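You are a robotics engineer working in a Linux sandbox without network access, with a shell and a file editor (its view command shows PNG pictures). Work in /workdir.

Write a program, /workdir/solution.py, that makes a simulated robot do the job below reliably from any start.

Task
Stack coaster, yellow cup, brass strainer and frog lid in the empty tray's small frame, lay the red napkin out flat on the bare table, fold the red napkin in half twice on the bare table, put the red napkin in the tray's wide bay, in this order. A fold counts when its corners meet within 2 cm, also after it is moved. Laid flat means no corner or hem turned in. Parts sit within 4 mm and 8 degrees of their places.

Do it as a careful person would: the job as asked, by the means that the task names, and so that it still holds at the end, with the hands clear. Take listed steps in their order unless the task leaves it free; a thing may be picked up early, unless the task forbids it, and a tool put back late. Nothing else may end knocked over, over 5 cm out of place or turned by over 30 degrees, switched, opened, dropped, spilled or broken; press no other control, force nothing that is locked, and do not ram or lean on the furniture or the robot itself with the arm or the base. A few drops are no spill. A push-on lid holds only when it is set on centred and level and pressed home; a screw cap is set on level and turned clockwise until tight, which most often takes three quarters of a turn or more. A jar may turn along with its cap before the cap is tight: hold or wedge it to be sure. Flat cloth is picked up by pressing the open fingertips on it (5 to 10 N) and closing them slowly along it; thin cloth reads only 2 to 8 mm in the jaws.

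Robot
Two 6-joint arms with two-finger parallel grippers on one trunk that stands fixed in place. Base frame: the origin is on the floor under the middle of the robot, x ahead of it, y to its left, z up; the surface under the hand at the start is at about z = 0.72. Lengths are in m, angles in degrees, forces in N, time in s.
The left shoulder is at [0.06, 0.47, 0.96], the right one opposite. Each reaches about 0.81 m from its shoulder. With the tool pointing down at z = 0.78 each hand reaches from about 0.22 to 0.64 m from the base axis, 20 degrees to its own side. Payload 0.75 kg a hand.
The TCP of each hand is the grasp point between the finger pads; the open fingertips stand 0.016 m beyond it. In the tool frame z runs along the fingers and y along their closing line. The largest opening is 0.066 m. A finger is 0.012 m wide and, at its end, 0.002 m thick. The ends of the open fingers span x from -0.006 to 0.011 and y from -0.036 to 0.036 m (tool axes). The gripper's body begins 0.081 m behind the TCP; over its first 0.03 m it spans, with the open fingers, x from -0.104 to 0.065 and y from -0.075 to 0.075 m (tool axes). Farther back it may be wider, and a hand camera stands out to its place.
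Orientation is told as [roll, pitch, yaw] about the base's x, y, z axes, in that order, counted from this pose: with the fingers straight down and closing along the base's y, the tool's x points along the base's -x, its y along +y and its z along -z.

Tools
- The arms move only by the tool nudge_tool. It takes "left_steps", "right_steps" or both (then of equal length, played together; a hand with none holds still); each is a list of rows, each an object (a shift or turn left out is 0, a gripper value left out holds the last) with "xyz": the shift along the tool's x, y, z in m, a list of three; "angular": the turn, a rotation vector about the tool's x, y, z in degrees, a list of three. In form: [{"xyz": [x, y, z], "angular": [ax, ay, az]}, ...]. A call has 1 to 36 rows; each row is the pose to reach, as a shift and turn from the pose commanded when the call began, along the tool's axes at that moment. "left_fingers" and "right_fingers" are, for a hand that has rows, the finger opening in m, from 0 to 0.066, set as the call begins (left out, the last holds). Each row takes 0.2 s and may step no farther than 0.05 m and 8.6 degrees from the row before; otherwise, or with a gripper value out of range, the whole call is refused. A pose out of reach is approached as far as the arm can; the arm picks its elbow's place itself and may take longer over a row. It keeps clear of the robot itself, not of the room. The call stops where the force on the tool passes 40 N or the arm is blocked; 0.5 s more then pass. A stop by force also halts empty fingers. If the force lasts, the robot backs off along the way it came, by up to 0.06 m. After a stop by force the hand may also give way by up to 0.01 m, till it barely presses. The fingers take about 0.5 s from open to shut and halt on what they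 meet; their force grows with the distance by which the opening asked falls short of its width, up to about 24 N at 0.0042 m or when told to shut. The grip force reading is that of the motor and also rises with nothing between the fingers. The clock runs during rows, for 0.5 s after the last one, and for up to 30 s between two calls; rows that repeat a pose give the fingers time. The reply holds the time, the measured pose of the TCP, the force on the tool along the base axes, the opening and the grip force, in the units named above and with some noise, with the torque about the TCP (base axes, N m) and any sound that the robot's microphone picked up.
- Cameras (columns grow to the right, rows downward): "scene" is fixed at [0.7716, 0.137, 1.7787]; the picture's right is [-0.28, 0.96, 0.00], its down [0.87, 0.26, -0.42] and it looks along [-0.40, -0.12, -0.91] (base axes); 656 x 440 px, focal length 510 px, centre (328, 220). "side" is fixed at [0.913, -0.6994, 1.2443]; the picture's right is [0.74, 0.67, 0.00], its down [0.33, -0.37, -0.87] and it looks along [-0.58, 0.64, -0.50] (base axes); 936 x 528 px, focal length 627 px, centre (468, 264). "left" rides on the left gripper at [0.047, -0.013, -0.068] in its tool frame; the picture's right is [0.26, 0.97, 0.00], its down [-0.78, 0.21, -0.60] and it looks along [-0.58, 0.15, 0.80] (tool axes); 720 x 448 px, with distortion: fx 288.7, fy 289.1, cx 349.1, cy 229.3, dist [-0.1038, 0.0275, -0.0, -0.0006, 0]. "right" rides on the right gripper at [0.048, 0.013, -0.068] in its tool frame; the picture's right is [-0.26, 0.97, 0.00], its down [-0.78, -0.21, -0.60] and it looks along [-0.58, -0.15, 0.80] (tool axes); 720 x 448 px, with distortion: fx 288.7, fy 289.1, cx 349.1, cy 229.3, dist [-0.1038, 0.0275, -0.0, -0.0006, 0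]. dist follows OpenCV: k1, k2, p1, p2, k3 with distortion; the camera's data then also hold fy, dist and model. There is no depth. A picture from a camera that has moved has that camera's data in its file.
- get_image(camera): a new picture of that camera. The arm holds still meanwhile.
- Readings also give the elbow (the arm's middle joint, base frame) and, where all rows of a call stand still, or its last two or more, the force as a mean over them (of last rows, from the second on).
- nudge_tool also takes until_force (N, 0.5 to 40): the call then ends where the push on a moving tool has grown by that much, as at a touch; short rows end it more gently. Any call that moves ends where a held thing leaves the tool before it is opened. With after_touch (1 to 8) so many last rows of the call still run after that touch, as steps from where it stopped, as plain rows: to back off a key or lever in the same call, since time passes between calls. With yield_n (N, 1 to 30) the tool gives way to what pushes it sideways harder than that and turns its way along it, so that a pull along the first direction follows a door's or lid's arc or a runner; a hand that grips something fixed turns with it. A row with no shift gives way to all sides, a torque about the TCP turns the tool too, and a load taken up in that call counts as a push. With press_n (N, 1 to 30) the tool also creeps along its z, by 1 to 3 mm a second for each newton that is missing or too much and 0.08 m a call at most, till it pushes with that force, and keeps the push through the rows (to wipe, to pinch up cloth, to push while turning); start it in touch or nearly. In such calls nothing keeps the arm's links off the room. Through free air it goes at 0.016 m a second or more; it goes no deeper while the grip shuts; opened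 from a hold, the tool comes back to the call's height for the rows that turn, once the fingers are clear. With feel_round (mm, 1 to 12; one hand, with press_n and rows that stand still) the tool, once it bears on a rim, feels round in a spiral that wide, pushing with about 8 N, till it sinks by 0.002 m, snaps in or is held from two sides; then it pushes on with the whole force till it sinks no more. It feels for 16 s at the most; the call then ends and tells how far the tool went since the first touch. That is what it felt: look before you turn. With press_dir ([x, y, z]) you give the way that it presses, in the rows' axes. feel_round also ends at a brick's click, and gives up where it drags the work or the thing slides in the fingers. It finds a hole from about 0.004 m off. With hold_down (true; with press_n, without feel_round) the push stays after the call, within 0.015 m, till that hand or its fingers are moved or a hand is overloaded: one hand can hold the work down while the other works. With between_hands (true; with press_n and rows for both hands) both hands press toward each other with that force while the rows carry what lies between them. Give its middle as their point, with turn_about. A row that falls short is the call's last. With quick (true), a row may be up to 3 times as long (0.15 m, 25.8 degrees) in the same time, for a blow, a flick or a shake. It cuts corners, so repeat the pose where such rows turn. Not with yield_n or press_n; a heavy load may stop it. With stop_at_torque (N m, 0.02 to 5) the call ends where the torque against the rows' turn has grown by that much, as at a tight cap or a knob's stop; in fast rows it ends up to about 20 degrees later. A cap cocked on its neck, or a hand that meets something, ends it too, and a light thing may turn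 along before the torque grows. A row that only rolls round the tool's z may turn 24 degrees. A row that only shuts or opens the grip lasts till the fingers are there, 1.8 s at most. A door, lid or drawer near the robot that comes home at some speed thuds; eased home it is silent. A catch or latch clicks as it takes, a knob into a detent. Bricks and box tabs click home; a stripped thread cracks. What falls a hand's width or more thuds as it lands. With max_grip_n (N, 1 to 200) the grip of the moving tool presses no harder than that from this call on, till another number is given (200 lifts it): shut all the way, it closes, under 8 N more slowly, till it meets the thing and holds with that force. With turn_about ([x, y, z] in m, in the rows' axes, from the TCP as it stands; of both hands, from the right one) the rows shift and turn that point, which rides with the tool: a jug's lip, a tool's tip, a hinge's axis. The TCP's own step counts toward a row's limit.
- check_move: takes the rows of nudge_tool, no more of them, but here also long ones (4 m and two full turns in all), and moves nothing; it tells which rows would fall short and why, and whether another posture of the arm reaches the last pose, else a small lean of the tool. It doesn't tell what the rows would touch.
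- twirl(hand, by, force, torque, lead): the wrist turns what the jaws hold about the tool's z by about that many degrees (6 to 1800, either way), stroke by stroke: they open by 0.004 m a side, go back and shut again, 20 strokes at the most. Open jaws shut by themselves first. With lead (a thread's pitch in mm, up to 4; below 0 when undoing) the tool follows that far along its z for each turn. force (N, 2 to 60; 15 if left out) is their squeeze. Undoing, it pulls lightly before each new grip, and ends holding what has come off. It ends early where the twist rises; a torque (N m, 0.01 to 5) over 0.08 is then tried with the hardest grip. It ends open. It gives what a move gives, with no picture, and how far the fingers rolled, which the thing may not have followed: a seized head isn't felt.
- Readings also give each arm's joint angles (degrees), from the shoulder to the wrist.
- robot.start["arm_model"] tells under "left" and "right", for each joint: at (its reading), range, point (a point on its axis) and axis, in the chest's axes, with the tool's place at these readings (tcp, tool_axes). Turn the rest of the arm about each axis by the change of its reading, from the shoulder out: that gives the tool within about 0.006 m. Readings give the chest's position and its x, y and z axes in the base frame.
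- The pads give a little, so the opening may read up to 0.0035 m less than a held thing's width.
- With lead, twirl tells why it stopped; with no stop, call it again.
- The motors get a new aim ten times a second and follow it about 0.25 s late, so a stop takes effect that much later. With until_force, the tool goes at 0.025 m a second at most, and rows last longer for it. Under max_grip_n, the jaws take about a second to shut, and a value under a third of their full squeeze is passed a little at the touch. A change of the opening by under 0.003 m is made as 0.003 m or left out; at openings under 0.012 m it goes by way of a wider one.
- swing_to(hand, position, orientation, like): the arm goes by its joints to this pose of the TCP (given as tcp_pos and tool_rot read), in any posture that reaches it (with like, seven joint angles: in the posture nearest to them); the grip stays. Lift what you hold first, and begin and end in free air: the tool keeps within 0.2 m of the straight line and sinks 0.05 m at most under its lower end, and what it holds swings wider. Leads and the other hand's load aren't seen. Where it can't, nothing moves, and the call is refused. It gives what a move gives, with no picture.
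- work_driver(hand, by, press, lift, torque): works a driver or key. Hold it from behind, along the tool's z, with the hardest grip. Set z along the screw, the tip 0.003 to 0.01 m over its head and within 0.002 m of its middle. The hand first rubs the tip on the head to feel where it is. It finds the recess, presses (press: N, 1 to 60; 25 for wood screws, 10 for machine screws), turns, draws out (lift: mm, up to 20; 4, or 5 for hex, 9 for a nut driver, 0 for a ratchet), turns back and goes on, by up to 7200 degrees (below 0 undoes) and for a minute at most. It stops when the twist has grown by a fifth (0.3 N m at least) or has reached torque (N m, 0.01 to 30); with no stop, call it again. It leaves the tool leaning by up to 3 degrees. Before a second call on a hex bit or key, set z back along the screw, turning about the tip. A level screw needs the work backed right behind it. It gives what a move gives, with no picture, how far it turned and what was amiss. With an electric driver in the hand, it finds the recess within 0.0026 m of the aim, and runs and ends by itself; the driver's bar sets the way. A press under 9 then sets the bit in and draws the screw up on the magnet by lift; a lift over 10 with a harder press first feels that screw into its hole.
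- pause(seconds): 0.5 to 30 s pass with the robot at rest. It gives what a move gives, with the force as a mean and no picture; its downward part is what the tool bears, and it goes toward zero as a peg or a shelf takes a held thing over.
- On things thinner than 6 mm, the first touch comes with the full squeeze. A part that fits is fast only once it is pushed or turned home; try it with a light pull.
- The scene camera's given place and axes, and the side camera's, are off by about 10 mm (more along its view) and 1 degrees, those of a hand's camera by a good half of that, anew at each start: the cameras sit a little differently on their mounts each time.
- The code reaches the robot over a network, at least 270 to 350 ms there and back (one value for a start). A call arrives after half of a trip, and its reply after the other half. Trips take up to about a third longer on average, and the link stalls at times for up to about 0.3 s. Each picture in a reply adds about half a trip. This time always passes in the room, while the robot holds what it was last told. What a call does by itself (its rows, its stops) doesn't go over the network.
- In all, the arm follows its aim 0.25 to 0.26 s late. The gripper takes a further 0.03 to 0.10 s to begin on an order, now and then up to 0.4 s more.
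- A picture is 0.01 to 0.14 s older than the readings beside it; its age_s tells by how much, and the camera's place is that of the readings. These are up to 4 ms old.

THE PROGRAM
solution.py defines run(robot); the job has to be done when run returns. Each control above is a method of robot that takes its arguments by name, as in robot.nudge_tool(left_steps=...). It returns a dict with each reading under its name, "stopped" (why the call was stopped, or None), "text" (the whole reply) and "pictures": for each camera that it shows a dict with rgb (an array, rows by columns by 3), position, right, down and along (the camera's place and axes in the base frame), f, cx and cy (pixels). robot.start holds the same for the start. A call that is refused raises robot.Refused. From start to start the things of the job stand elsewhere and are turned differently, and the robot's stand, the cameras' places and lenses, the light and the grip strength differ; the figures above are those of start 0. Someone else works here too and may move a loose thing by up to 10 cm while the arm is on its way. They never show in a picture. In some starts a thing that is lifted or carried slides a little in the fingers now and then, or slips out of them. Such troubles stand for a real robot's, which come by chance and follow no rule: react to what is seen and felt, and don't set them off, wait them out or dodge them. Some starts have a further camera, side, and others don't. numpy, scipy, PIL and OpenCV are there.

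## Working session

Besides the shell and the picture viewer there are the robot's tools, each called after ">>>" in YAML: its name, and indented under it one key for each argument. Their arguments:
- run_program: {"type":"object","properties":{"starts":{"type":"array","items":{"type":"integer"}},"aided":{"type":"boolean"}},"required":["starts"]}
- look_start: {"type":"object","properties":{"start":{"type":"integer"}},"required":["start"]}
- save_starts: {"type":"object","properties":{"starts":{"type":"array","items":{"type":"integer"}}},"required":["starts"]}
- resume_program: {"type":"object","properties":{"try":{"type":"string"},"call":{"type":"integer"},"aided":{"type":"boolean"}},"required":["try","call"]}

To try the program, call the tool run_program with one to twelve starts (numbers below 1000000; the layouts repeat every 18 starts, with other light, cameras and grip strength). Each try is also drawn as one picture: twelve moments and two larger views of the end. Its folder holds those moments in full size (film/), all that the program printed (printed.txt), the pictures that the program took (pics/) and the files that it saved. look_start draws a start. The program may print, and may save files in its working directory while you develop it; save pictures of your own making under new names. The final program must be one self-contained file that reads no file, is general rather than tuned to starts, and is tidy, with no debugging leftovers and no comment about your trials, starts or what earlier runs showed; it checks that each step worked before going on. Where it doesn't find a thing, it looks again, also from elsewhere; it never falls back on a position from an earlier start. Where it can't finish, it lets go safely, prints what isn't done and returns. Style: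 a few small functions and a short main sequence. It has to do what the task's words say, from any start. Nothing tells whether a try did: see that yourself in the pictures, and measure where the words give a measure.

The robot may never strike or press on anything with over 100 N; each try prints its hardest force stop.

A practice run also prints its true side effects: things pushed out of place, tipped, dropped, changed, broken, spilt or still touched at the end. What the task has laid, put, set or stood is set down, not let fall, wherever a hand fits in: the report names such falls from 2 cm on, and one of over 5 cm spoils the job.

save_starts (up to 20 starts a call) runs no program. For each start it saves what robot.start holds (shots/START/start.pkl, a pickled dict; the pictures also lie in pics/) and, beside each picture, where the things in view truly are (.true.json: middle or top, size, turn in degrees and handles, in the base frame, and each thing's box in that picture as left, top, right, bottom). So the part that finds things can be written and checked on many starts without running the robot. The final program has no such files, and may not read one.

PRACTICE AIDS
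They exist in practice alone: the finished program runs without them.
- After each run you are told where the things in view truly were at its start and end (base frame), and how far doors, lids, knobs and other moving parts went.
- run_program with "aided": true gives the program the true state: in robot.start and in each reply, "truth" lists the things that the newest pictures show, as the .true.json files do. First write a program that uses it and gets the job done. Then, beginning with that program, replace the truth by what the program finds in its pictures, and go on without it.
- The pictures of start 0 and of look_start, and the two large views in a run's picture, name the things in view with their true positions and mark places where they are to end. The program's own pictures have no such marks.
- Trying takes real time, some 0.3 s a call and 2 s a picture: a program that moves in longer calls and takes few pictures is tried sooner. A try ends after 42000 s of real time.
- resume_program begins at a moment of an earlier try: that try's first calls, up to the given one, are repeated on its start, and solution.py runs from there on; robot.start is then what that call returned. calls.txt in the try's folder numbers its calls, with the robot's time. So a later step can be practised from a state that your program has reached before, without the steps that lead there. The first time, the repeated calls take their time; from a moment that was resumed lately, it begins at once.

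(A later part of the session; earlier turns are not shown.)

```bash
cd /workdir && cat src/f_cloth.py src/g_lay.py
```

```text
# ---------------------------------------------------------------- seeing and gripping the napkin

SIDE = 0.268                 # length of a hem as it lies
HOLD = 0.121                 # half the distance between two hands that hold a hem by its corners


class Outline:
    """The napkin's outline in a square area of a picture, taken to lie at a height over the table."""

    def __init__(self, view, middle, half, height=0.003):
        cell = max(0.0007, half / 280)
        points = grid(middle[:2] - half, middle[:2] + half, cell, height)
        tints, seen = view.from_above(points)
        red = ndimage.binary_opening(seen & (tints[..., 0] - tints[..., 1] > .4))
        rims = cv2.findContours(red.astype(np.uint8), cv2.RETR_EXTERNAL, cv2.CHAIN_APPROX_NONE)[0]
        rim = max(rims, key=cv2.contourArea, default=np.zeros((1, 1, 2), np.int32))
        column, row = rim[:, 0].T
        run = np.r_[0, np.cumsum(norm(np.diff(points[row, column], axis=0)))]
        even = np.searchsorted(run, np.arange(0, run[-1] + 1e-6, 0.001)).clip(0, len(run) - 1)
        self.rim = points[row, column][even]
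        self.real = ndimage.binary_erosion(seen, iterations=4)[row, column][even]
        self.area = cv2.contourArea(rim) * cell ** 2

    def tips(self, span=22, widest=125):
        """Its corners, each a point and the heading into the cloth, as judged over span mm of rim."""
        back, ahead = (unit(np.roll(self.rim, step, 0) - self.rim) for step in (span, -span))
        sharp = np.where(np.cross(ahead, back)[:, 2] > 0, dot(back, ahead), -1)
        peaks = (sharp == ndimage.maximum_filter1d(sharp, 2 * span, mode="wrap")) & (sharp > np.cos(np.radians(widest)))
        found = []
        for index in np.flatnonzero(peaks & ndimage.minimum_filter1d(self.real, span, mode="wrap")):
            near, inward = np.take(self.rim, index + np.arange(-6, 7), 0, mode="wrap"), back[index] + ahead[index]
            found.append((near[np.argmin(near @ inward)], heading(inward)))
        return found

    def tip_near(self, point, within, **options):
        """The corner that is nearest to a point, or None."""
        near = [tip for tip in self.tips(**options) if norm((tip[0] - point)[:2]) < within]
        return min(near, key=lambda tip: norm((tip[0] - point)[:2]), default=None)

    def corners(self, yaw):
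        """Its outermost points near left, near right, far right and far left, as seen along a heading."""
        return np.array([self.rim[np.argmax(self.rim @ toward(yaw + 135 + 90 * k))] for k in range(4)])


def overview(rig, arms=None):
    """The napkin's outline in the scene picture, with these hands (or both) out of the way."""
    park(rig, arms)
    return Outline(rig.look(), np.array([rig.room.edge + .2, TRAY.place[1] - .3]), 0.5)


def pinch_pose(tip, inward, bite, yaw, lean):
    """The fingertips on the table either side of a corner, reaching in from its tip as far as the bite."""
    pose = hand_pose([0, 0, 0], yaw, lean)
    end = apply(pose, np.outer(np.linspace(-.006, .011, 18), [1, 0, 0]))
    low = end[:, 2].min()
    return shifted(pose, at_height(tip + toward(inward) * (bite - max(end[end[:, 2] < low + .003] @ toward(inward))), -low))


def stance(rig, arm, tip, inward, width=0.05, bite=0.023, lean=10, outward=False):
    """What the easiest pinch of a corner costs, and its pose as a function of the corner's place."""
    options = [(2 * abs(turn_) + abs(tilt - lean), inward + 180 * outward + turn_, tilt)
               for turn_ in range(-30, 31, 5) for tilt in range(-20, 51, 5)]
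    poses = np.array([pinch_pose(tip, inward, bite, yaw, tilt) for _, yaw, tilt in options])
    over = rig.room.arm_strain(arm, poses, width)[1].max(1)
    brink = poses[:, 0, 3] - np.abs(poses[:, 0, 1]) * width / 2 < rig.room.edge
    costs = np.array([cost for cost, *_ in options]) + 3000 * np.maximum(over + .003, 0) + NO_WAY * (brink | (over > .005))
    return costs.min(), lambda place: pinch_pose(place, inward, bite, *options[costs.argmin()][1:])


def has_cloth(*arms):
    return all(.0006 < arm.width < .012 for arm in arms)


def close_ups(rig, corners, width):
    """Looks at a corner with each hand, and returns where they truly are; None if one is not there."""
    rig.travel({arm: aimed(at_height(tip, 0), yaw, -5, .08) for arm, (tip, yaw) in corners.items()}, over=.1, grip=width)
    found = {arm: Outline(rig.look(arm), tip, .07).tip_near(tip, .03) for arm, (tip, _) in corners.items()}
    return found if all(found.values()) else None


def sweep(rig, goals, width):
    """Sets the open fingertips on the table and shuts them on the cloth between them."""
    rig.steer(lifted(goals, .03), give=(0.003, 10, 10, 5), grip=width, max_grip_n=200)
    rig.lower(goals, hover=.014, within=.002)
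    for arm in goals:
        rig.press(arm, 6, 3)
        arm.floor = np.clip(arm.tip[2] - goals[arm][2, 3] + .001, -.005, .002)
        rig.press(arm, 6, 2, grip=0)
    return has_cloth(*goals)


def pinch_corners(rig, corners):
    """Takes a corner of a single layer in each hand."""
    found = close_ups(rig, {arm: (tip, heading(stance(rig, arm, tip, inward)[1](tip)[:3, 1]) - 90)
                            for arm, (tip, inward) in corners.items()}, 0.05)
    if found is None:
        return False
    plans = {arm: stance(rig, arm, found[arm][0], corners[arm][1]) for arm in found}
    return all(cost < NO_WAY for cost, _ in plans.values()) and sweep(
        rig, {arm: pose(found[arm][0]) for arm, (_, pose) in plans.items()}, 0.05)


def let_go(rig, arms, width=0.045):
    rig.stay(arms, grip=width)
    rig.steer(lifted(now(arms), .05), give=FREE, speed=0.08)


def hem(rig, middle, yaw, ahead, height, lean=10, half=HOLD):
    """Both hands holding a hem across a heading, ahead of a point and at a height."""
    return {arm: hand_pose(at_height(middle + toward(yaw) * ahead + toward(yaw + 90) * half * sign, height + arm.floor),
                           yaw - 45 * sign, lean) for arm, sign in zip(rig.arms, (1, -1))}


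# ---------------------------------------------------------------- laying the napkin out

def lay_site(room):
    """Where the middle of the flat napkin's near hem is to lie."""
    x = max(room.edge + .03, .29)
    free = [y for y in np.arange(DISH.place[1], TRAY.place[1], .005)
            if room.bare([at_height([x + ahead, y], 0) for ahead in np.arange(0, SIDE, .02)], 0.005)]
    margin = min(SIDE / 2 + .05, (free[-1] - free[0]) / 2)
    return at_height([x, np.clip(0, free[0] + margin, free[-1] - margin)], 0)


def draw_out(rig):
    """Pinches the napkin in the dish near a corner, and draws it out over the table."""
    arm, outward = rig.right, DISH.yaw + 135
    rig.travel({arm: aimed(DISH.place + toward(outward) * .06, outward, 0, .12)}, grip=.04, max_grip_n=200)
    rim = Outline(rig.look(arm), DISH.place + toward(outward) * .07, .07, .027).rim
    tip = rim[np.argmax(rim @ toward(outward))]
    goal = rig.ease([{arm: hand_pose(at_height(tip - toward(outward) * .04, .008), outward)}], LEVEL, .04)[0][0]
    rig.move(lifted(goal, .05))
    rig.lower(goal, hover=.035, within=.002)
    rig.press(arm, 7, 4)
    rig.press(arm, 7, 2, grip=0)
    if not has_cloth(arm):
        return let_go(rig, [arm])
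    x = max(rig.room.edge + .19, DISH.place[0] - .05)
    end = at_height([x, min(TRAY.place[1] - .25, arm.shoulder[1] + np.sqrt(.68 ** 2 - (x - arm.shoulder[0]) ** 2))], .01)
    start = arm.tip
    rig.steer(lifted(now([arm]), .05), {arm: hand_pose(at_height(.7 * start + .3 * end, .055), 115, 10)},
              {arm: hand_pose(end + [0, -.03, .03], 95, 32)}, {arm: hand_pose(end, 95, 35)}, speed=0.1, free=False)
    rig.press(arm, 5, 3)
    rig.press(arm, 5, 1, grip=.05)
    rig.steer(lifted(now([arm]), .08), give=FREE)


def flat_corners(outline):
    """The napkin's corners if it lies flat, else None."""
    corners = outline.corners(wrap(cv2.minAreaRect(outline.rim[:, :2].astype(np.float32))[2], 90))
    sides, diagonals = (norm(corners - np.roll(corners, step, 0)) for step in (1, 2))
    return corners if sides.min() > .25 and diagonals.min() > .36 and outline.area > .066 else None


def take_near_corner(rig, arm, tips, slant):
    """Pinches the corner that lies nearest to the robot, favouring one side by slant."""
    tips = [tip for tip in tips if rig.room.top_near(tip[0], .02) == TABLE and stance(rig, arm, *tip)[0] < NO_WAY]
    return bool(tips) and pinch_corners(rig, {arm: min(tips, key=lambda tip: tip[0] @ [1, -slant, 0])})


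def spread(rig, site):
    """Lifts the napkin by the two held corners and lays it down from its far hem to the site."""
    rig.steer(hem(rig, site, 0, .08, .15), hem(rig, site, 0, .2, .31, 35), hem(rig, site, 0, .295, .30, 45),
              give=(0.003, 15, 20, 15), free=False)
    rig.steer(*[hem(rig, site, 0, *station) for station in ((.29, .245, 45), (.205, .215, 35), (.125, .16, 20),
                                                            (.055, .08), (.012, .025))],
              give=(0.002, 15, 20, 15), speed=0.1, free=False)
    rig.steer(hem(rig, site, 0, .002, .006), speed=0.06, free=False)


def lay_out(rig):
    """Lays the napkin out flat and returns its corners."""
    left, right = rig.arms
    site = lay_site(rig.room)
    for attempt in range(6):
        outline = overview(rig)
        if flat_corners(outline) is not None:
            return flat_corners(outline)
        if outline.area < .035:
            draw_out(rig)
            continue
        if take_near_corner(rig, left, outline.tips(), .5):
            rig.steer(lifted(now([left]), .035), {left: hem(rig, site - [0, .045, 0], 0, .025, .035)[left]}, speed=0.1)
            tips = [tip for tip in overview(rig, [right]).tips() if .17 < norm(tip[0] - left.tip) < .3]
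            if take_near_corner(rig, right, tips, -.5) and has_cloth(left):
                rig.steer(lifted(now([right]), .04), speed=0.08)
                spread(rig, site)
        let_go(rig, rig.arms)
    raise Trouble("the napkin does not lie flat")
```

```bash
cd /workdir && cat src/h_fold.py
```

```text
# ---------------------------------------------------------------- folding the napkin
P = {}


class Strip:
    """A frame along the open edge of the once folded napkin, from near to far; mirrored if side is -1."""

    def __init__(self, origin, yaw, side):
        self.origin, self.yaw, self.side = at_height(origin, 0), yaw, side
        self.along, self.across = toward(yaw), toward(self.heading(90))

    def heading(self, yaw):
        return self.yaw + self.side * yaw

    def at(self, along, across, height=0.0):
        return self.origin + self.along * along + self.across * across + UP * height

    def arms(self, rig):
        """The arm on the open side and the arm on the crease's side."""
        return rig.arms[::self.side]

    def local(self, points):
        return (points - self.origin) @ np.c_[self.along, self.across]


def plan_strip(rig):
    """The place for the first fold from which the hands reach all further steps most easily."""
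    def cost(strip):
        opener, creaser = strip.arms(rig)
        reaches = [(opener, .255, -.15, .62, .76), (opener, .255, -.014, .55, .69), (opener, .134, 0, .55, .66),
                   (creaser, .014, .06, .62, .76), (creaser, .014, -.014, .55, .69), (creaser, .134, -.13, .55, .66),
                   (creaser, .225, -.13, .58, .69)]
        return sum((max(0, norm((strip.at(along, across) - arm.shoulder)[:2]) - easy) / (hard - easy)) ** 2
                   for arm, along, across, easy, hard in reaches) + ((strip.yaw * strip.side - 20) / 60) ** 2

    def fits(strip):
        edges = [[strip.at(along, across) for along in np.linspace(0, SIDE, 9)] for across in (0, -SIDE / 2, .055)]
        return (strip.at(0, 0)[0] > .26 and rig.room.bare(edges[0] + edges[1], .035)
                and max(rig.room.top_near(point, .005) for point in edges[2]) == TABLE)

    strips = [Strip([x, y], yaw, side) for x in rig.room.edge + np.arange(.037, .14, .012) for yaw in range(-45, 46, 5)
              for y in np.arange(DISH.place[1] + .1, TRAY.place[1] - .16, .012) for side in (1, -1)]
    strip = next(filter(fits, sorted(strips, key=cost)), None)
    if strip is None:
        raise Trouble("no room on the table to fold the napkin")
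    return strip


def hang_and_land(rig, start, strip):
    """Lifts the held hem, turns it to the strip and draws the napkin's lower half onto the table there."""
    middle, yaw = strip.at(SIDE / 2, 0), strip.heading(-90)
    first, last = start + [.05, 0, 0], middle - toward(yaw) * .06
    turning = [hem(rig, first + (last - first) * [share, share ** 2, 0], yaw * share, 0, .29)
               for share in np.linspace(1 / 6, 1, 6)]
    rig.steer(lifted(now(rig.arms), .04), hem(rig, start, 0, .03, .18), *turning, give=(0.002, 15, 20, 15), free=False)
    rig.steer(hem(rig, middle, yaw, -.055, .27, half=HOLD + P.get('pull', .007)), give=(0.001, 15, 20, 15), speed=0.05, free=False)
    half = norm(rig.left.tip - rig.right.tip) / 2 - P.get('slack', 0)
    rig.steer(*[hem(rig, middle, yaw, *station, half) for station in ((-.05, .245, 10), (0, .22, 10), (.07, .195, -20))],
              give=(0.001, 15, 20, 15), speed=0.1)
    return half


def lower_corners(rig, guesses, within):
    """The corners that lie on the table under the hands, each from the nearest camera that shows it."""
    views, found = [rig.look(arm) for arm in (*rig.arms, None)], []
    for guess in guesses:
        tips = (Outline(view, guess, within + .03, .002).tip_near(guess, within, span=16, widest=115)
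                for view in sorted(views, key=lambda view: norm(view.pose[:3, 3] - guess)))
        found.append(next(filter(None, tips), [guess])[0])
    return np.array(found)


def fold_once(rig, corners):
    """Folds the flat napkin in half and returns the strip's frame."""
    strip, yaw = plan_strip(rig), heading(corners[0] - corners[1]) - 90
    if not pinch_corners(rig, {rig.left: (corners[0], yaw - 45), rig.right: (corners[1], yaw + 45)}):
        return None
    half = hang_and_land(rig, corners[:2].mean(0), strip)
    ends = [strip.at(SIDE, 0), strip.origin][::strip.side]
    for within, way in ((.06, [(.09, .18, 0), (.16, .09, 10), (.133, .105, 10)]), (.06, [(.093, .095, 0), (.05, .068, -15)]),
                        (.025, [(.031, .043, 0), (P.get('s1', .012), P.get('z1', .014), 10)])):
        ends = lower_corners(rig, ends, within)
        rig.steer(*[hem(rig, ends.mean(0), heading(ends[0] - ends[1]) - 90, *station, half) for station in way], speed=within + .01)
    let_go(rig, rig.arms)
    far, near = ends[::strip.side]
    return Strip(near, heading(far - near), strip.side)


def long_sides(rig, strip, along):
    """The rim of the long side next to each hand, in the strip's frame, as seen from over this place along it."""
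    sides = dict(zip(strip.arms(rig), (1, -1)))
    rig.travel({arm: aimed(strip.at(along, (sign - 1) * .065), strip.heading(-90 * sign), 10, .09)
                for arm, sign in sides.items()}, over=.07, grip=.06)
    rims = {}
    for arm, sign in sides.items():
        outline = Outline(rig.look(arm), strip.at(along, -.065), .12, .0035 - .0015 * sign)
        rim = strip.local(outline.rim[outline.real])
        rims[arm] = rim[sign * (rim[:, 1] + .065) > .025]
    return rims


def rim_points(strip, rim, middle, spread):
    """Two points on a long side's rim, this far either way from a place along it."""
    near = [rim[np.abs(rim[:, 0] - along) < .006] for along in (middle - spread, middle + spread)]
    if not all(map(len, near)):
        raise Trouble("the folded napkin is not where it was laid")
    return np.array([strip.at(*np.median(part, 0), .002) for part in near])


def middles(rig, strip):
    """For each hand, two points on the rim of its long side, evenly about the middle."""
    near, far, between_ = (long_sides(rig, strip, along) for along in (.015, SIDE - .015, SIDE / 2))
    found, HAS['ends'] = {}, []
    for arm, sign in zip(strip.arms(rig), (1, -1)):
        ends = [max(rim[arm], key=lambda point: point @ [way, .3 * sign], default=[0])[0] for rim, way in ((near, -1), (far, 1))]
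        found[arm] = rim_points(strip, between_[arm], np.mean(ends) + P.get('mid', 0), .027)
        HAS['ends'].append(mm(ends))
    return found


def rim_pose(strip, sign, points, inset, lean):
    """A hand that leans in over a long side, with the lowest corners of its fingertips just inside two points."""
    inward = heading(points[1] - points[0]) - 90 * sign * strip.side
    return hand_pose(points.mean(0) + toward(inward) * inset, inward, lean) @ frame(position=[-.011, 0, 0])


def press_crease(rig, strip, points):
    """Presses the strip's crease flat."""
    arm = strip.arms(rig)[1]
    for along in (0, -.09, .09):
        goal = {arm: rim_pose(strip, -1, points + unit(points[1] - points[0]) * along, .005, 15)}
        rig.steer(lifted(goal, .035), give=LEVEL, grip=.045)
        rig.steer(goal, give=LEVEL, speed=0.04, free=False)
        rig.press(arm, 10, 4)
        rig.steer(lifted(goal, .035))


def land(rig, arm, goal):
    """Presses the open fingertips on the cloth, again and again until they are centred on the goal."""
    aim = goal
    for attempt in range(4):
        rig.move(lifted({arm: aim}, .03))
        rig.move({arm: aim}, speed=0.04, free=False)
        rig.press(arm, P.get('f', 10), 3)
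        miss = (arm.tip - goal[:3, 3]) * [1, 1, 0]
        if abs(miss @ goal[:3, 1]) < .0012 and norm(miss) < .003:
            break
        aim = shifted(aim, -miss)


def pinch_middle(rig, strip, sides):
    """Pinches the strip's middle line at either end. Only a wide pinch well inside the hems takes both layers."""
    opener, creaser = strip.arms(rig)
    goals = rig.ease([{opener: rim_pose(strip, 1, sides[opener], P.get('in', .022), 27),
                       creaser: rim_pose(strip, -1, sides[creaser], P.get('inc', .008), 27)}], (0, 0, 15, 2), OPEN)[0][0]
    rig.move(lifted(goals, .03), grip=.064, max_grip_n=200)
    for arm in goals:
        land(rig, arm, goals[arm])
    for width in (.04, .02, 0):
        rig.stay(rig.arms, 2, grip=width, **opener.pressing(P.get('f', 10)))
    return has_cloth(opener, creaser)


def lane(room, side):
    """The point where the second fold is laid down, after a draw toward the robot."""
    x = max(room.edge + .05, .31)
    free = [y for y in np.arange(-.2, .2, .005) if room.bare([at_height([x + ahead, y], 0) for ahead in (0, .1, .2)], .045)]
    return at_height([x, np.clip(.03 * (side < 0), free[0] + .06, free[-1] - .06)], 0)


def fold_again(rig, strip, sides=None):
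    """Lifts the strip by its middle and draws it onto the table doubled. Returns the open corner."""
    if sides is None:
        press_crease(rig, strip, rim_points(strip, long_sides(rig, strip, SIDE / 2)[strip.arms(rig)[1]], SIDE / 2, .08))
        sides = middles(rig, strip)
        save(rig, 'once', strip=(strip.origin, strip.yaw, strip.side), sides=[sides[arm] for arm in rig.arms])
    if not pinch_middle(rig, strip, sides):
        return None
    held, end = now(rig.arms), lane(rig.room, strip.side)
    line = rig.left.tip - rig.right.tip
    start = level(at_height(rig.right.tip + line / 2, 0), heading(line) - 90)

    def hands(ahead, height, tilt):
        moved = {arm: level(end + [ahead, 0, height]) @ np.linalg.inv(start) @ pose for arm, pose in held.items()}
        return {arm: nudged(pose, [0, 0, 0, 0, -np.radians(tilt), 0]) for arm, pose in moved.items()}

    rig.steer(lifted(held, .05), lifted(held, .14), speed=0.08)
    rig.steer(hands(.22, .15, 10), hands(.22, .125, 10), speed=0.1)
    rig.steer(hands(.165, .095, 10), hands(.11, .08, 15), hands(.055, .055, 20), hands(0, .02, 25), speed=0.06)
    rig.stay(rig.arms, grip=.025)
    rig.steer({arm: shifted(arm.pose, [-.005, 0, .03]) for arm in rig.arms}, speed=0.05)
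    rig.steer(lifted(now(rig.arms), .05), give=FREE)
    return end + [.115, .07 * strip.side, 0]


def pat(rig, arm, tip, outward, floor=0.0):
    """Presses the tips at an open corner down."""
    goal = rig.ease([{arm: hand_pose(at_height(tip - toward(outward) * .012, floor + .012), outward)}], HELD, 0)[0][0]
    rig.steer(lifted(goal, .04), grip=.012)
    rig.move(goal, speed=0.05, free=False)
    rig.press(arm, 4, 4)
    rig.steer(lifted(goal, .05))


def stow(rig, tip, outward):
    """Takes the folded napkin by its open corner and lays it in the tray's wide bay."""
    arm = rig.left
    park(rig, [rig.right])
    found = close_ups(rig, {arm: (tip, outward)}, .064)
    if not found:
        return False
    tip = found[arm][0]
    if not sweep(rig, {arm: stance(rig, arm, tip, outward + 180, .064, .033, 0, True)[1](tip)}, .064):
        return False
    grip, inward = arm.pose, -toward(outward)
    rig.steer(*[{arm: shifted(grip, UP * rise + inward * back)} for rise, back in ((.04, 0), (.13, .03), (.22, .07))],
              free=False)
    bay, yaw = apply(TRAY.pose, [0, .044, 0]), TRAY.yaw - 45

    def hand(ahead, height, lean=15):
        return {arm: hand_pose(at_height(bay + toward(yaw) * ahead, height), yaw, lean)}

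    rig.steer(lifted(now([arm]), .09), hand(-.035, .316), hand(-.125, .226, 0), free=False)
    rig.steer(hand(-.115, .176, 0), hand(-.075, .151), hand(-.01, .121), hand(.052, .061, 25), speed=0.1, free=False)
    rig.steer(hand(.084, .021, 25), speed=0.05, free=False)
    held = has_cloth(arm)
    let_go(rig, [arm], .04)
    return held
```

```bash
cd /workdir && cat src/c_vision.py src/d_survey.py
```

```text
# ---------------------------------------------------------------- pictures

class Stand:
    """The scene camera's mount: its shift and turn from the given place."""

    SPREAD = np.array([.015] * 3 + [.025] * 3)
    side = "scene"

    def __init__(self):
        self.error, self.wood = np.zeros(6), None


class View:
    """One picture, and the way between its pixels and the base frame."""

    def __init__(self, picture, mount, others=()):
        self.rgb, self.mount = np.asarray(picture["rgb"]), mount
        axes = np.array([picture["right"], picture["down"], picture["along"]]).T
        self.given = frame(Rotation.from_matrix(axes).as_matrix(), picture["position"])
        self.lens = np.array([[picture["f"], 0, picture["cx"]],
                              [0, picture.get("fy", picture["f"]), picture["cy"]], [0, 0, 1.0]])
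        self.warp = np.array(picture.get("dist", np.zeros(5)), float)
        self.clear = np.ones(self.rgb.shape[:2], np.float32)
        if isinstance(mount, Arm):
            self.joints, self.width = mount.joints, mount.width
            self.given = np.linalg.inv(mount.read) @ self.given
        self.known = None
        self.mask_arms(others)
        soft = cv2.GaussianBlur(self.rgb.astype(np.float32), (0, 0), 0.7)
        logs = np.log(soft + 8)
        self.warmth = (soft[..., 0] - soft[..., 2]) / (soft.sum(2) + 10)
        self.tints = np.dstack([logs[..., 0] - logs[..., 1], logs[..., 1] - logs[..., 2], np.log(soft.mean(2) + 8)])
        if mount.wood is None:
            tints, seen = self.from_above(grid([.36, -.4], [.7, .3], .005), wood=0)
            bright = tints[seen][tints[seen][:, 2] > np.percentile(tints[seen][:, 2], 40)]
            mount.wood = np.median(bright, 0)

    def poses(self):
        """The poses of the hand, if any, and of the camera, with the mount's errors as now known."""
        error = self.mount.error
        if self.known is None or (self.known[0] != error).any():
            hand = self.mount.true_pose(self.joints, error) if isinstance(self.mount, Arm) else np.eye(4)
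            self.known = error.copy(), hand, hand @ nudged(self.given, error[-6:])
        return self.known[1:]

    hand = property(lambda self: self.poses()[0])
    pose = property(lambda self: self.poses()[1])

    def shows(self, point, within=9.0):
        """Whether a point falls on the picture; for a hand's camera, also whether it is this near."""
        near = norm(point - self.pose[:3, 3]) < within or isinstance(self.mount, Stand)
        return near and bool(np.all(np.abs(self.project(point) / self.clear.shape[::-1] - 0.5) < 0.55))

    def mask_arms(self, others):
        """Marks the pixels that the camera's own fingers or the other arms may cover."""
        eye = self.pose[:3, 3]
        if isinstance(self.mount, Arm):
            for side in (-1, 1):
                outline = [(x, side * (self.width / 2 + y), -back) for back, x0, x1, y1 in FINGER
                           for x in (x0, x1) for y in (-.002, y1)]
                pixels = self.project(apply(self.hand, outline)).astype(np.int32)
                cv2.fillConvexPoly(self.clear, cv2.convexHull(pixels), 0)
        for arm in others:
            for ball, radius in zip(*arm.outline()):
                if (ball - eye) @ self.pose[:3, 2] > 0.5 * norm(ball - eye):
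                    size = self.lens[0, 0] * (radius + 0.003) / ((ball - eye) @ self.pose[:3, 2])
                    cv2.circle(self.clear, self.project(ball).astype(int).tolist(), int(size), 0, -1)

    def without(self, *things):
        """The same picture with these things masked."""
        view = copy.copy(self)
        view.clear = self.clear.copy()
        for thing in things:
            pixels = self.project(apply(thing.pose, thing.hull * [1.1, 1.1, 1])).astype(np.int32)
            cv2.fillConvexPoly(view.clear, cv2.convexHull(pixels), 0)
        return view

    def project(self, points):
        """Pixels of points; those far outside the field of view stay far outside."""
        seen = (np.asarray(points) - self.pose[:3, 3]) @ self.pose[:3, :3]
        depth = np.maximum(seen[..., 2], 1e-3)
        x, y = seen[..., 0] / depth, seen[..., 1] / depth
        k1, k2, p1, p2, k3 = self.warp
        r = np.minimum(x * x + y * y, 4)
        gain = 1 + r * (k1 + r * (k2 + r * k3))
        u = x * gain + 2 * p1 * x * y + p2 * (r + 2 * x * x)
        v = y * gain + 2 * p2 * x * y + p1 * (r + 2 * y * y)
        return np.stack([u, v], -1) * self.lens[[0, 1], [0, 1]] + self.lens[:2, 2]

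    def rays(self, pixels):
        pixels = np.asarray(pixels, float).reshape(-1, 1, 2)
        flat = cv2.undistortPointsIter(pixels, self.lens, self.warp, None, None, (3, 30, 1e-9))[:, 0]
        return unit(np.c_[flat, np.ones(len(flat))] @ self.pose[:3, :3].T)

    def ground(self, pixels, height=0.0):
        """Where the pixels' rays meet a level plane this high over the table."""
        rays, eye = self.rays(pixels), self.pose[:3, 3]
        return eye + rays * ((TABLE + height - eye[2]) / np.minimum(rays[:, 2], -1e-3))[:, None]

    def from_above(self, points, wood=None):
        """The tints at a grid of points, less those of the table's wood, and which points are in sight.

        Tints are the logs of red over green, of green over blue and of the brightness.
        """
        pixels = self.project(points)
        return sample(self.tints, pixels) - (self.mount.wood if wood is None else wood), sample(self.clear, pixels) > .99


# A finger's outline: distance from its tip, extent along the tool's x, thickness.
FINGER = ((-.002, -.008, .008, .004), (.02, -.011, .013, .014), (.045, -.018, .018, .03), (.07, -.024, .021, .035))


def sample(image, pixels):
    pixels = np.clip(pixels, -9, 9999).astype(np.float32)
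    return cv2.remap(image, pixels[..., 0], pixels[..., 1], cv2.INTER_LINEAR)


def grid(low, high, cell, height=0.0):
    x, y = np.meshgrid(np.arange(low[0], high[0], cell), np.arange(low[1], high[1], cell), indexing="ij")
    return np.dstack([x, y, np.full(x.shape, TABLE + height)])


def adjust(terms, unknowns, scale, rounds=3):
    """Robust least squares on the errors of the unknowns. A term is a function and what it depends on."""
    slots = [(holder, k) for holder in unknowns for k in np.flatnonzero(holder.SPREAD)]
    spread = np.array([holder.SPREAD[k] for holder, k in slots])
    for _ in range(rounds):
        normal, slope = np.eye(len(slots)), np.array([holder.error[k] for holder, k in slots]) / spread
        for misses, *holders in terms:
            base, columns = misses(), []
            used = [i for i, (holder, _) in enumerate(slots) if holder in holders]
            for i in used:
                holder, k = slots[i]
                holder.error[k] += 1e-3 * spread[i]
                columns.append((misses() - base) / 1e-3)
                holder.error[k] -= 1e-3 * spread[i]
            weighted = np.reshape(columns, (len(used), len(base))) / (scale ** 2 + base ** 2) / 4
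            normal[np.ix_(used, used)] += weighted @ np.reshape(columns, weighted.shape).T
            slope[used] += weighted @ base
        for (holder, k), step in zip(slots, np.linalg.solve(normal, slope) * spread):
            holder.error[k] -= step


# ---------------------------------------------------------------- things of known shape

class Thing:
    """A thing of the job: its outline, its colour and where it is thought to be."""

    # How freely a fit may shift and turn it.
    LYING = np.array([.03, .03, 0, 0, 0, .2])
    LOOSE = np.array([.004, .004, .004, .06, .06, .03])

    def __init__(self, name, rings, colour, height, contrast=lambda warmth, *tints: warmth):
        """rings: half length, half width, corner radius and height of its sections, in mm.

        colour tells how like it the tints are at that height; contrast falls across its outline.
        """
        self.name, self.colour, self.height, self.contrast = name, colour, height, contrast
        self.half = np.max(rings, 0)[:2] / 1000
        self.corner = max(rings)[2] / 1000
        self.round = self.corner >= self.half.max()
        angles = np.radians(np.concatenate([np.linspace(0, 90, 9) + 90 * k for k in range(4)]))
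        signs = np.repeat([[1, 1], [-1, 1], [-1, -1], [1, -1]], 9, 0)
        self.hull = np.vstack([np.c_[signs * [a - r, b - r] + r * np.c_[np.cos(angles), np.sin(angles)], [z] * 36]
                               for a, b, r, z in rings]) / 1000
        self.put(np.eye(4))

    def put(self, pose, spread=LYING):
        self.seat, self.error = pose, np.zeros(6)
        self.SPREAD = spread * [1, 1, 1, 1, 1, not self.round]

    @property
    def pose(self):
        return nudged(self.seat, self.error)

    @property
    def place(self):
        return self.pose[:3, 3]

    @property
    def yaw(self):
        return heading(self.pose[:3, 0])

    def spot(self, view, low, high, cell=0.003, yaw=None):
        """The best match of its colour and outline in an area: the pose and a score up to 1."""
        rim = self.half.max() * 1.5
        points = grid(np.array(low[:2]) - rim, np.array(high[:2]) + rim, cell, self.height)
        tints, seen = view.from_above(points)
        likeness = np.clip(self.colour(*np.moveaxis(tints, -1, 0)), 0, 1).astype(np.float32) * seen
        reach = np.arange(-int(rim / cell), int(rim / cell) + 1) * cell
        offsets, edge = np.dstack(np.meshgrid(reach, reach, indexing="ij")), len(reach) // 2
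        best = (None, -1)
        turns = np.arange(-45, 45 if self.half[0] == self.half[1] else 135, 6) if yaw is None else [yaw - 5, yaw, yaw + 5]
        for yaw in [0] if self.round else turns:
            beyond = np.abs(offsets @ level([0, 0, 0], yaw)[:2, :2]) - self.half + self.corner
            out = norm(np.maximum(beyond, 0)) - self.corner
            inner, outer = (out <= 0).astype(np.float32), ((out > .004) & (out < .013)).astype(np.float32)
            inside, around, shown = (cv2.filter2D(image, -1, part / part.sum())[edge:-edge, edge:-edge] for image, part
                                     in ((likeness, inner), (likeness, outer), (seen.astype(np.float32), outer)))
            score = inside - around - (1 - shown) / 2
            at = np.unravel_index(score.argmax(), score.shape)
            if score[at] > best[1]:
                best = level(at_height(points[edge:, edge:][at], 0), yaw), score[at]
        return best

    def edges(self, view, reach):
        """A term that tells how far its outline lies from the edges seen within reach pixels, and their share."""
        away = apply(self.pose, self.hull) - view.pose[:3, 3]
        corners = self.hull[cv2.convexHull((away[:, :2] / -away[:, 2:] * 1000).astype(np.float32), returnPoints=False)[:, 0]]
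        sides = np.roll(corners, -1, 0) - corners
        run = np.r_[0, np.cumsum(norm(sides))]
        marks = np.linspace(0, run[-1], 48 if self.half.max() < .05 else 120, endpoint=False)
        index = np.searchsorted(run, marks, "right") - 1
        points = corners[index] + unit(sides[index]) * (marks - run[index])[:, None]
        pixels = view.project(apply(self.pose, points))
        outward = unit(view.project(apply(self.pose, points + unit(sides[index]) * 1e-4)) - pixels) @ [[0, 1], [-1, 0]]
        steps = np.arange(-reach, reach + 0.1, 0.5)
        lines = pixels[:, None] + outward[:, None] * steps[:, None]
        image = self.contrast(sample(view.warmth, lines), *np.moveaxis(sample(view.tints, lines) - view.mount.wood, -1, 0))
        fall = -ndimage.gaussian_filter1d(image, 2, order=1) * (sample(view.clear, lines) > .99)
        peak = np.argmax(fall * np.exp(-0.5 * (steps / reach) ** 2), 1).clip(1, len(steps) - 2)
        before, top, after = (fall[np.arange(len(peak)), peak + k] for k in (-1, 0, 1))
        offset = steps[peak] + 0.25 * np.clip((before - after) / np.minimum(before - 2 * top + after, -1e-9), -1, 1)
        shown = sample(view.clear, lines[:, ::max(1, len(steps) // 2)]).min(1) > .99
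        good = shown & (top > 0.004)
        points, outward, found = points[good], outward[good], (pixels + outward * offset[:, None])[good]
        share = np.sum(good & (np.abs(offset) < 1.5)) / max(shown.sum(), 0.4 * len(good))
        return (lambda: dot(view.project(apply(self.pose, points)) - found, outward), view.mount, self), share

    def fit(self, views, reaches=(16, 10, 6, 4, 3)):
        """Moves it onto its edges in the pictures. Tells the share of its visible outline that matches."""
        for reach in reaches:
            adjust([self.edges(view, reach)[0] for view in views], [self], max(reach / 5, 0.6), rounds=2)
        return np.mean([self.edges(view, 4)[1] for view in views])


def turned(*profile):
    """The sections of a round thing from its radii and heights."""
    return [(radius, radius, radius, height) for radius, height in profile]


def band(value, low, high, soft):
    return np.minimum(value - low, high - value) / soft + 0.5


def near_frog(red, yellow):
    return ndimage.maximum_filter(ndimage.uniform_filter(1.0 * ((red < -.17) & (yellow > .3)), 3), 13)


TRAY = Thing("tray", [(95, 140, 8.5, 5), (95, 140, 8.5, 14), (92.6, 137.6, 8.5, 0)],
             lambda red, yellow, light: np.minimum(band(red, .09, .45, .08), band(yellow, .08, .6, .08)), .012)
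DISH = Thing("dish", [(86, 86, 21, 19), (75, 75, 21, 0)],
             lambda red, yellow, light: np.maximum(red / .5, band(yellow, .12, .6, .1)), .02)
COASTER = Thing("coaster", [(40 - inset, 27 - inset, 2.6 - inset, z) for inset, z in
                            ((2.5, 0), (.7, .7), (0, 2.5), (0, 11.5), (.7, 13.3), (2.5, 14))] + turned((24, 17)),
                lambda red, yellow, light: np.minimum(-light / .5, band(red - yellow, .06, .35, .08)), .01,
                lambda warmth, red, yellow, light: (red - yellow) / 2 - light / 40)
CUP = Thing("cup", turned((26.2, 50), (27.6, 48), (27.3, 20), (25.5, 14), (20, 4)),
            lambda red, yellow, light: np.minimum((yellow - .4) / .3, 1 - near_frog(red, yellow)), .035)
STRAINER = Thing("strainer", turned((26.2, 31.5), (26.2, 24), (19, 0)),
                 lambda red, yellow, light: np.min([(yellow + light.clip(0)) / .25, (.75 - yellow) / .15,
                                                    1 - near_frog(red, yellow)], 0), .025,
                 lambda warmth, red, yellow, light: warmth + .3 * light.clip(0))
LID = Thing("lid", turned((26.4, 9.6), (26.4, 6)),
            lambda red, yellow, light: np.minimum(yellow / .4, near_frog(red, yellow)), .01)
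PARTS = (COASTER, CUP, STRAINER, LID)
THINGS = (TRAY, DISH, *PARTS)


# ---------------------------------------------------------------- the survey

def park(rig, arms=None):
    """Takes the hands up and out of the scene camera's way."""
    goals = {arm: hand_pose([.16, .22 * side, .97], -70 * side) for arm, side in zip(rig.arms, (1, -1))
             if arm in (arms or rig.arms) and norm(arm.tip - [.16, .22 * side, .97]) > 0.03}
    if goals:
        rig.travel(goals, grip=OPEN)


def find_crate(view):
    """The corner of the tall yellow crate that is nearest to the work, or None."""
    red, yellow, light = np.moveaxis(view.tints - view.mount.wood, -1, 0)
    labels, _ = ndimage.label(ndimage.binary_opening((yellow - 1.5 * red + light.clip(0) / 2 > .4) & (view.clear > 0)))
    sizes = np.bincount(labels[labels > 0], minlength=1)
    if sizes.max() < 1200:
        return None
    pixels = np.argwhere(labels == sizes.argmax())[:, ::-1]
    rim, foot = (np.percentile(view.ground(pixels, height), 0.2, axis=0) for height in (0.31, 0))
    return np.maximum(rim, foot - 0.012)


def find_edge(view):
    """How far ahead the table begins."""
    points = grid([TRAY.place[0] - .17, DISH.place[1] + .13], TRAY.place - [.085, .15, 0], .003)
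    tints = np.median(view.from_above(points)[0], 1) * [3, 3, 1]
    return points[1 + norm(tints[2:] - tints[:-2]).argmax(), 0, 0] + .005


def furnish(room, view, margin):
    """Tells the room where the table's edge, the tray, the dish and the crate are."""
    room.edge = find_edge(view)
    room.put("tray", TRAY.place + UP * .008, [*TRAY.half, .008], TRAY.yaw)
    room.put("dish", DISH.place + UP * .011, [*DISH.half, .011], DISH.yaw)
    corner = find_crate(view)
    if corner is not None:
        room.put("crate", at_height(corner + 0.2, 0.155), np.array([.2, .2, .155]) + margin)


def find_parts(view, parts, low, high):
    """Puts each part where it matches best and no other has been found. Returns those found."""
    view, found = copy.copy(view), []
    view.clear = view.clear.copy()
    for part in parts:
        pose, score = part.spot(view, low, high)
        if score > 0.55:
            part.put(pose)
            found.append(part)
            cv2.fillConvexPoly(view.clear, cv2.convexHull(view.project(apply(pose, part.hull)).astype(np.int32)), 0)
    return found


def first_look(rig):
    """Finds all things roughly in the scene picture."""
    for attempt in range(3):
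        view = rig.look()
        missing = []
        for thing, low, high in ((TRAY, [.2, 0], [.65, .6]), (DISH, [.2, -.6], [.75, 0])):
            pose, score = thing.spot(view, low, high, cell=0.004)
            thing.put(pose)
            missing += [thing] * bool(score < 0.45)
        found = find_parts(view, PARTS, [TRAY.place[0] - .14, DISH.place[1] + .13], TRAY.place + [.35, .02, 0])
        missing += [part for part in PARTS if part not in found]
        if not missing:
            return view
    raise Trouble("cannot find the " + ", ".join(thing.name for thing in missing))


def tour(rig):
    """Pictures of the things from both hands, in many postures."""
    near = sorted((part.place for part in PARTS), key=lambda place: norm(place - rig.right.shoulder))
    tray, dish, middle = TRAY.place, DISH.place, (near[0] + near[1]) / 2
    stops = [((tray, 0, 0, .24), (near[0], 30, 35, .2)),
             ((tray, 35, 0, .15), (middle, 70, 40, .14)),
             ((tray - [0, .06, 0], -20, 15, .1), (near[0], 120, 20, .12)),
             ((tray, -70, -10, .17), (dish, 90, 15, .15)),
             ((near[2], -30, 35, .16), (dish, 0, 0, .2)),
             ((middle, -100, 30, .13), (dish, -45, 15, .11)),
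             ((near[0], -30, 15, .11), (dish, 20, -20, .13))]
    views = []
    for stop in stops:
        rig.travel({arm: aimed(*aim) for arm, aim in zip(rig.arms, stop)}, over=0.09)
        views += [rig.look(arm) for arm in rig.arms]
    return views


def fingertips(arm, views):
    """A term that ties a hand's camera to its open fingertips, which are dark in all its pictures."""
    view = views[0]
    light = np.sort([view.rgb.max(2) for view in views], 0)[-2]
    dark = np.argwhere(ndimage.binary_opening(light < 0.6 * np.exp(arm.wood[2]), np.ones((2, 2))))[:, ::-1]
    tips = np.array([[.006, side * (view.width / 2 + .0005), 0] for side in (-1, 1)])

    def pixels(points):
        return view.project(apply(view.hand, points))

    near = [dark[norm(dark - pixel) < 60] for pixel in pixels(tips)]
    if not all(map(len, near)):
        raise Trouble(f"cannot see the {arm.side} fingertips")
    found = [part[np.argmax(part @ way)] for part, way in zip(near, pixels(tips * [1, .97, 1] + UP * .002) - pixels(tips))]
    return lambda: np.repeat(pixels(tips) - found, 25), arm


def sighting(thing, view):
    """A term that ties a thing to where its colour shows in a picture, or None."""
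    if not view.shows(thing.place, 0.55):
        return None
    pose, score = thing.spot(view, thing.place - .06, thing.place + .06, cell=0.004, yaw=thing.yaw)
    pixel = view.project(pose[:3, 3] + UP * thing.height)
    return (lambda: view.project(thing.place + UP * thing.height) - pixel, view.mount, thing) if score > 0.6 else None


def calibrate(rig, views):
    """Finds the errors of the arms and the cameras, together with the places of the things."""
    unknowns = [*rig.arms, rig.stand, *THINGS]
    tips = [fingertips(arm, [view for view in views if view.mount is arm]) for arm in rig.arms]
    adjust(tips, unknowns, 5)
    sightings = [term for view in views for thing in THINGS if (term := sighting(thing, view))]
    for scale in (12, 5, 2, 2):
        adjust(tips + sightings, unknowns, scale)
    for reach in (16, 16, 12, 12, 10, 8, 8, 6, 6, 5, 4, 4, 3, 3):
        edges = [thing.edges(view, reach) for view in views for thing in THINGS if view.shows(thing.place, 0.55)]
        adjust(tips + [term for term, _ in edges], unknowns, max(reach / 4, 0.6), rounds=2)
    return np.mean([share for _, share in edges])


def survey(rig):
    """Finds all things and calibrates the arms and the cameras on them."""
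    for attempt in range(2):
        park(rig)
        scene = first_look(rig)
        furnish(rig.room, scene, 0.035)
        if calibrate(rig, [scene, *tour(rig)]) > 0.45:
            return furnish(rig.room, scene, 0.003)
    raise Trouble("the cameras do not agree on where the things are")
```

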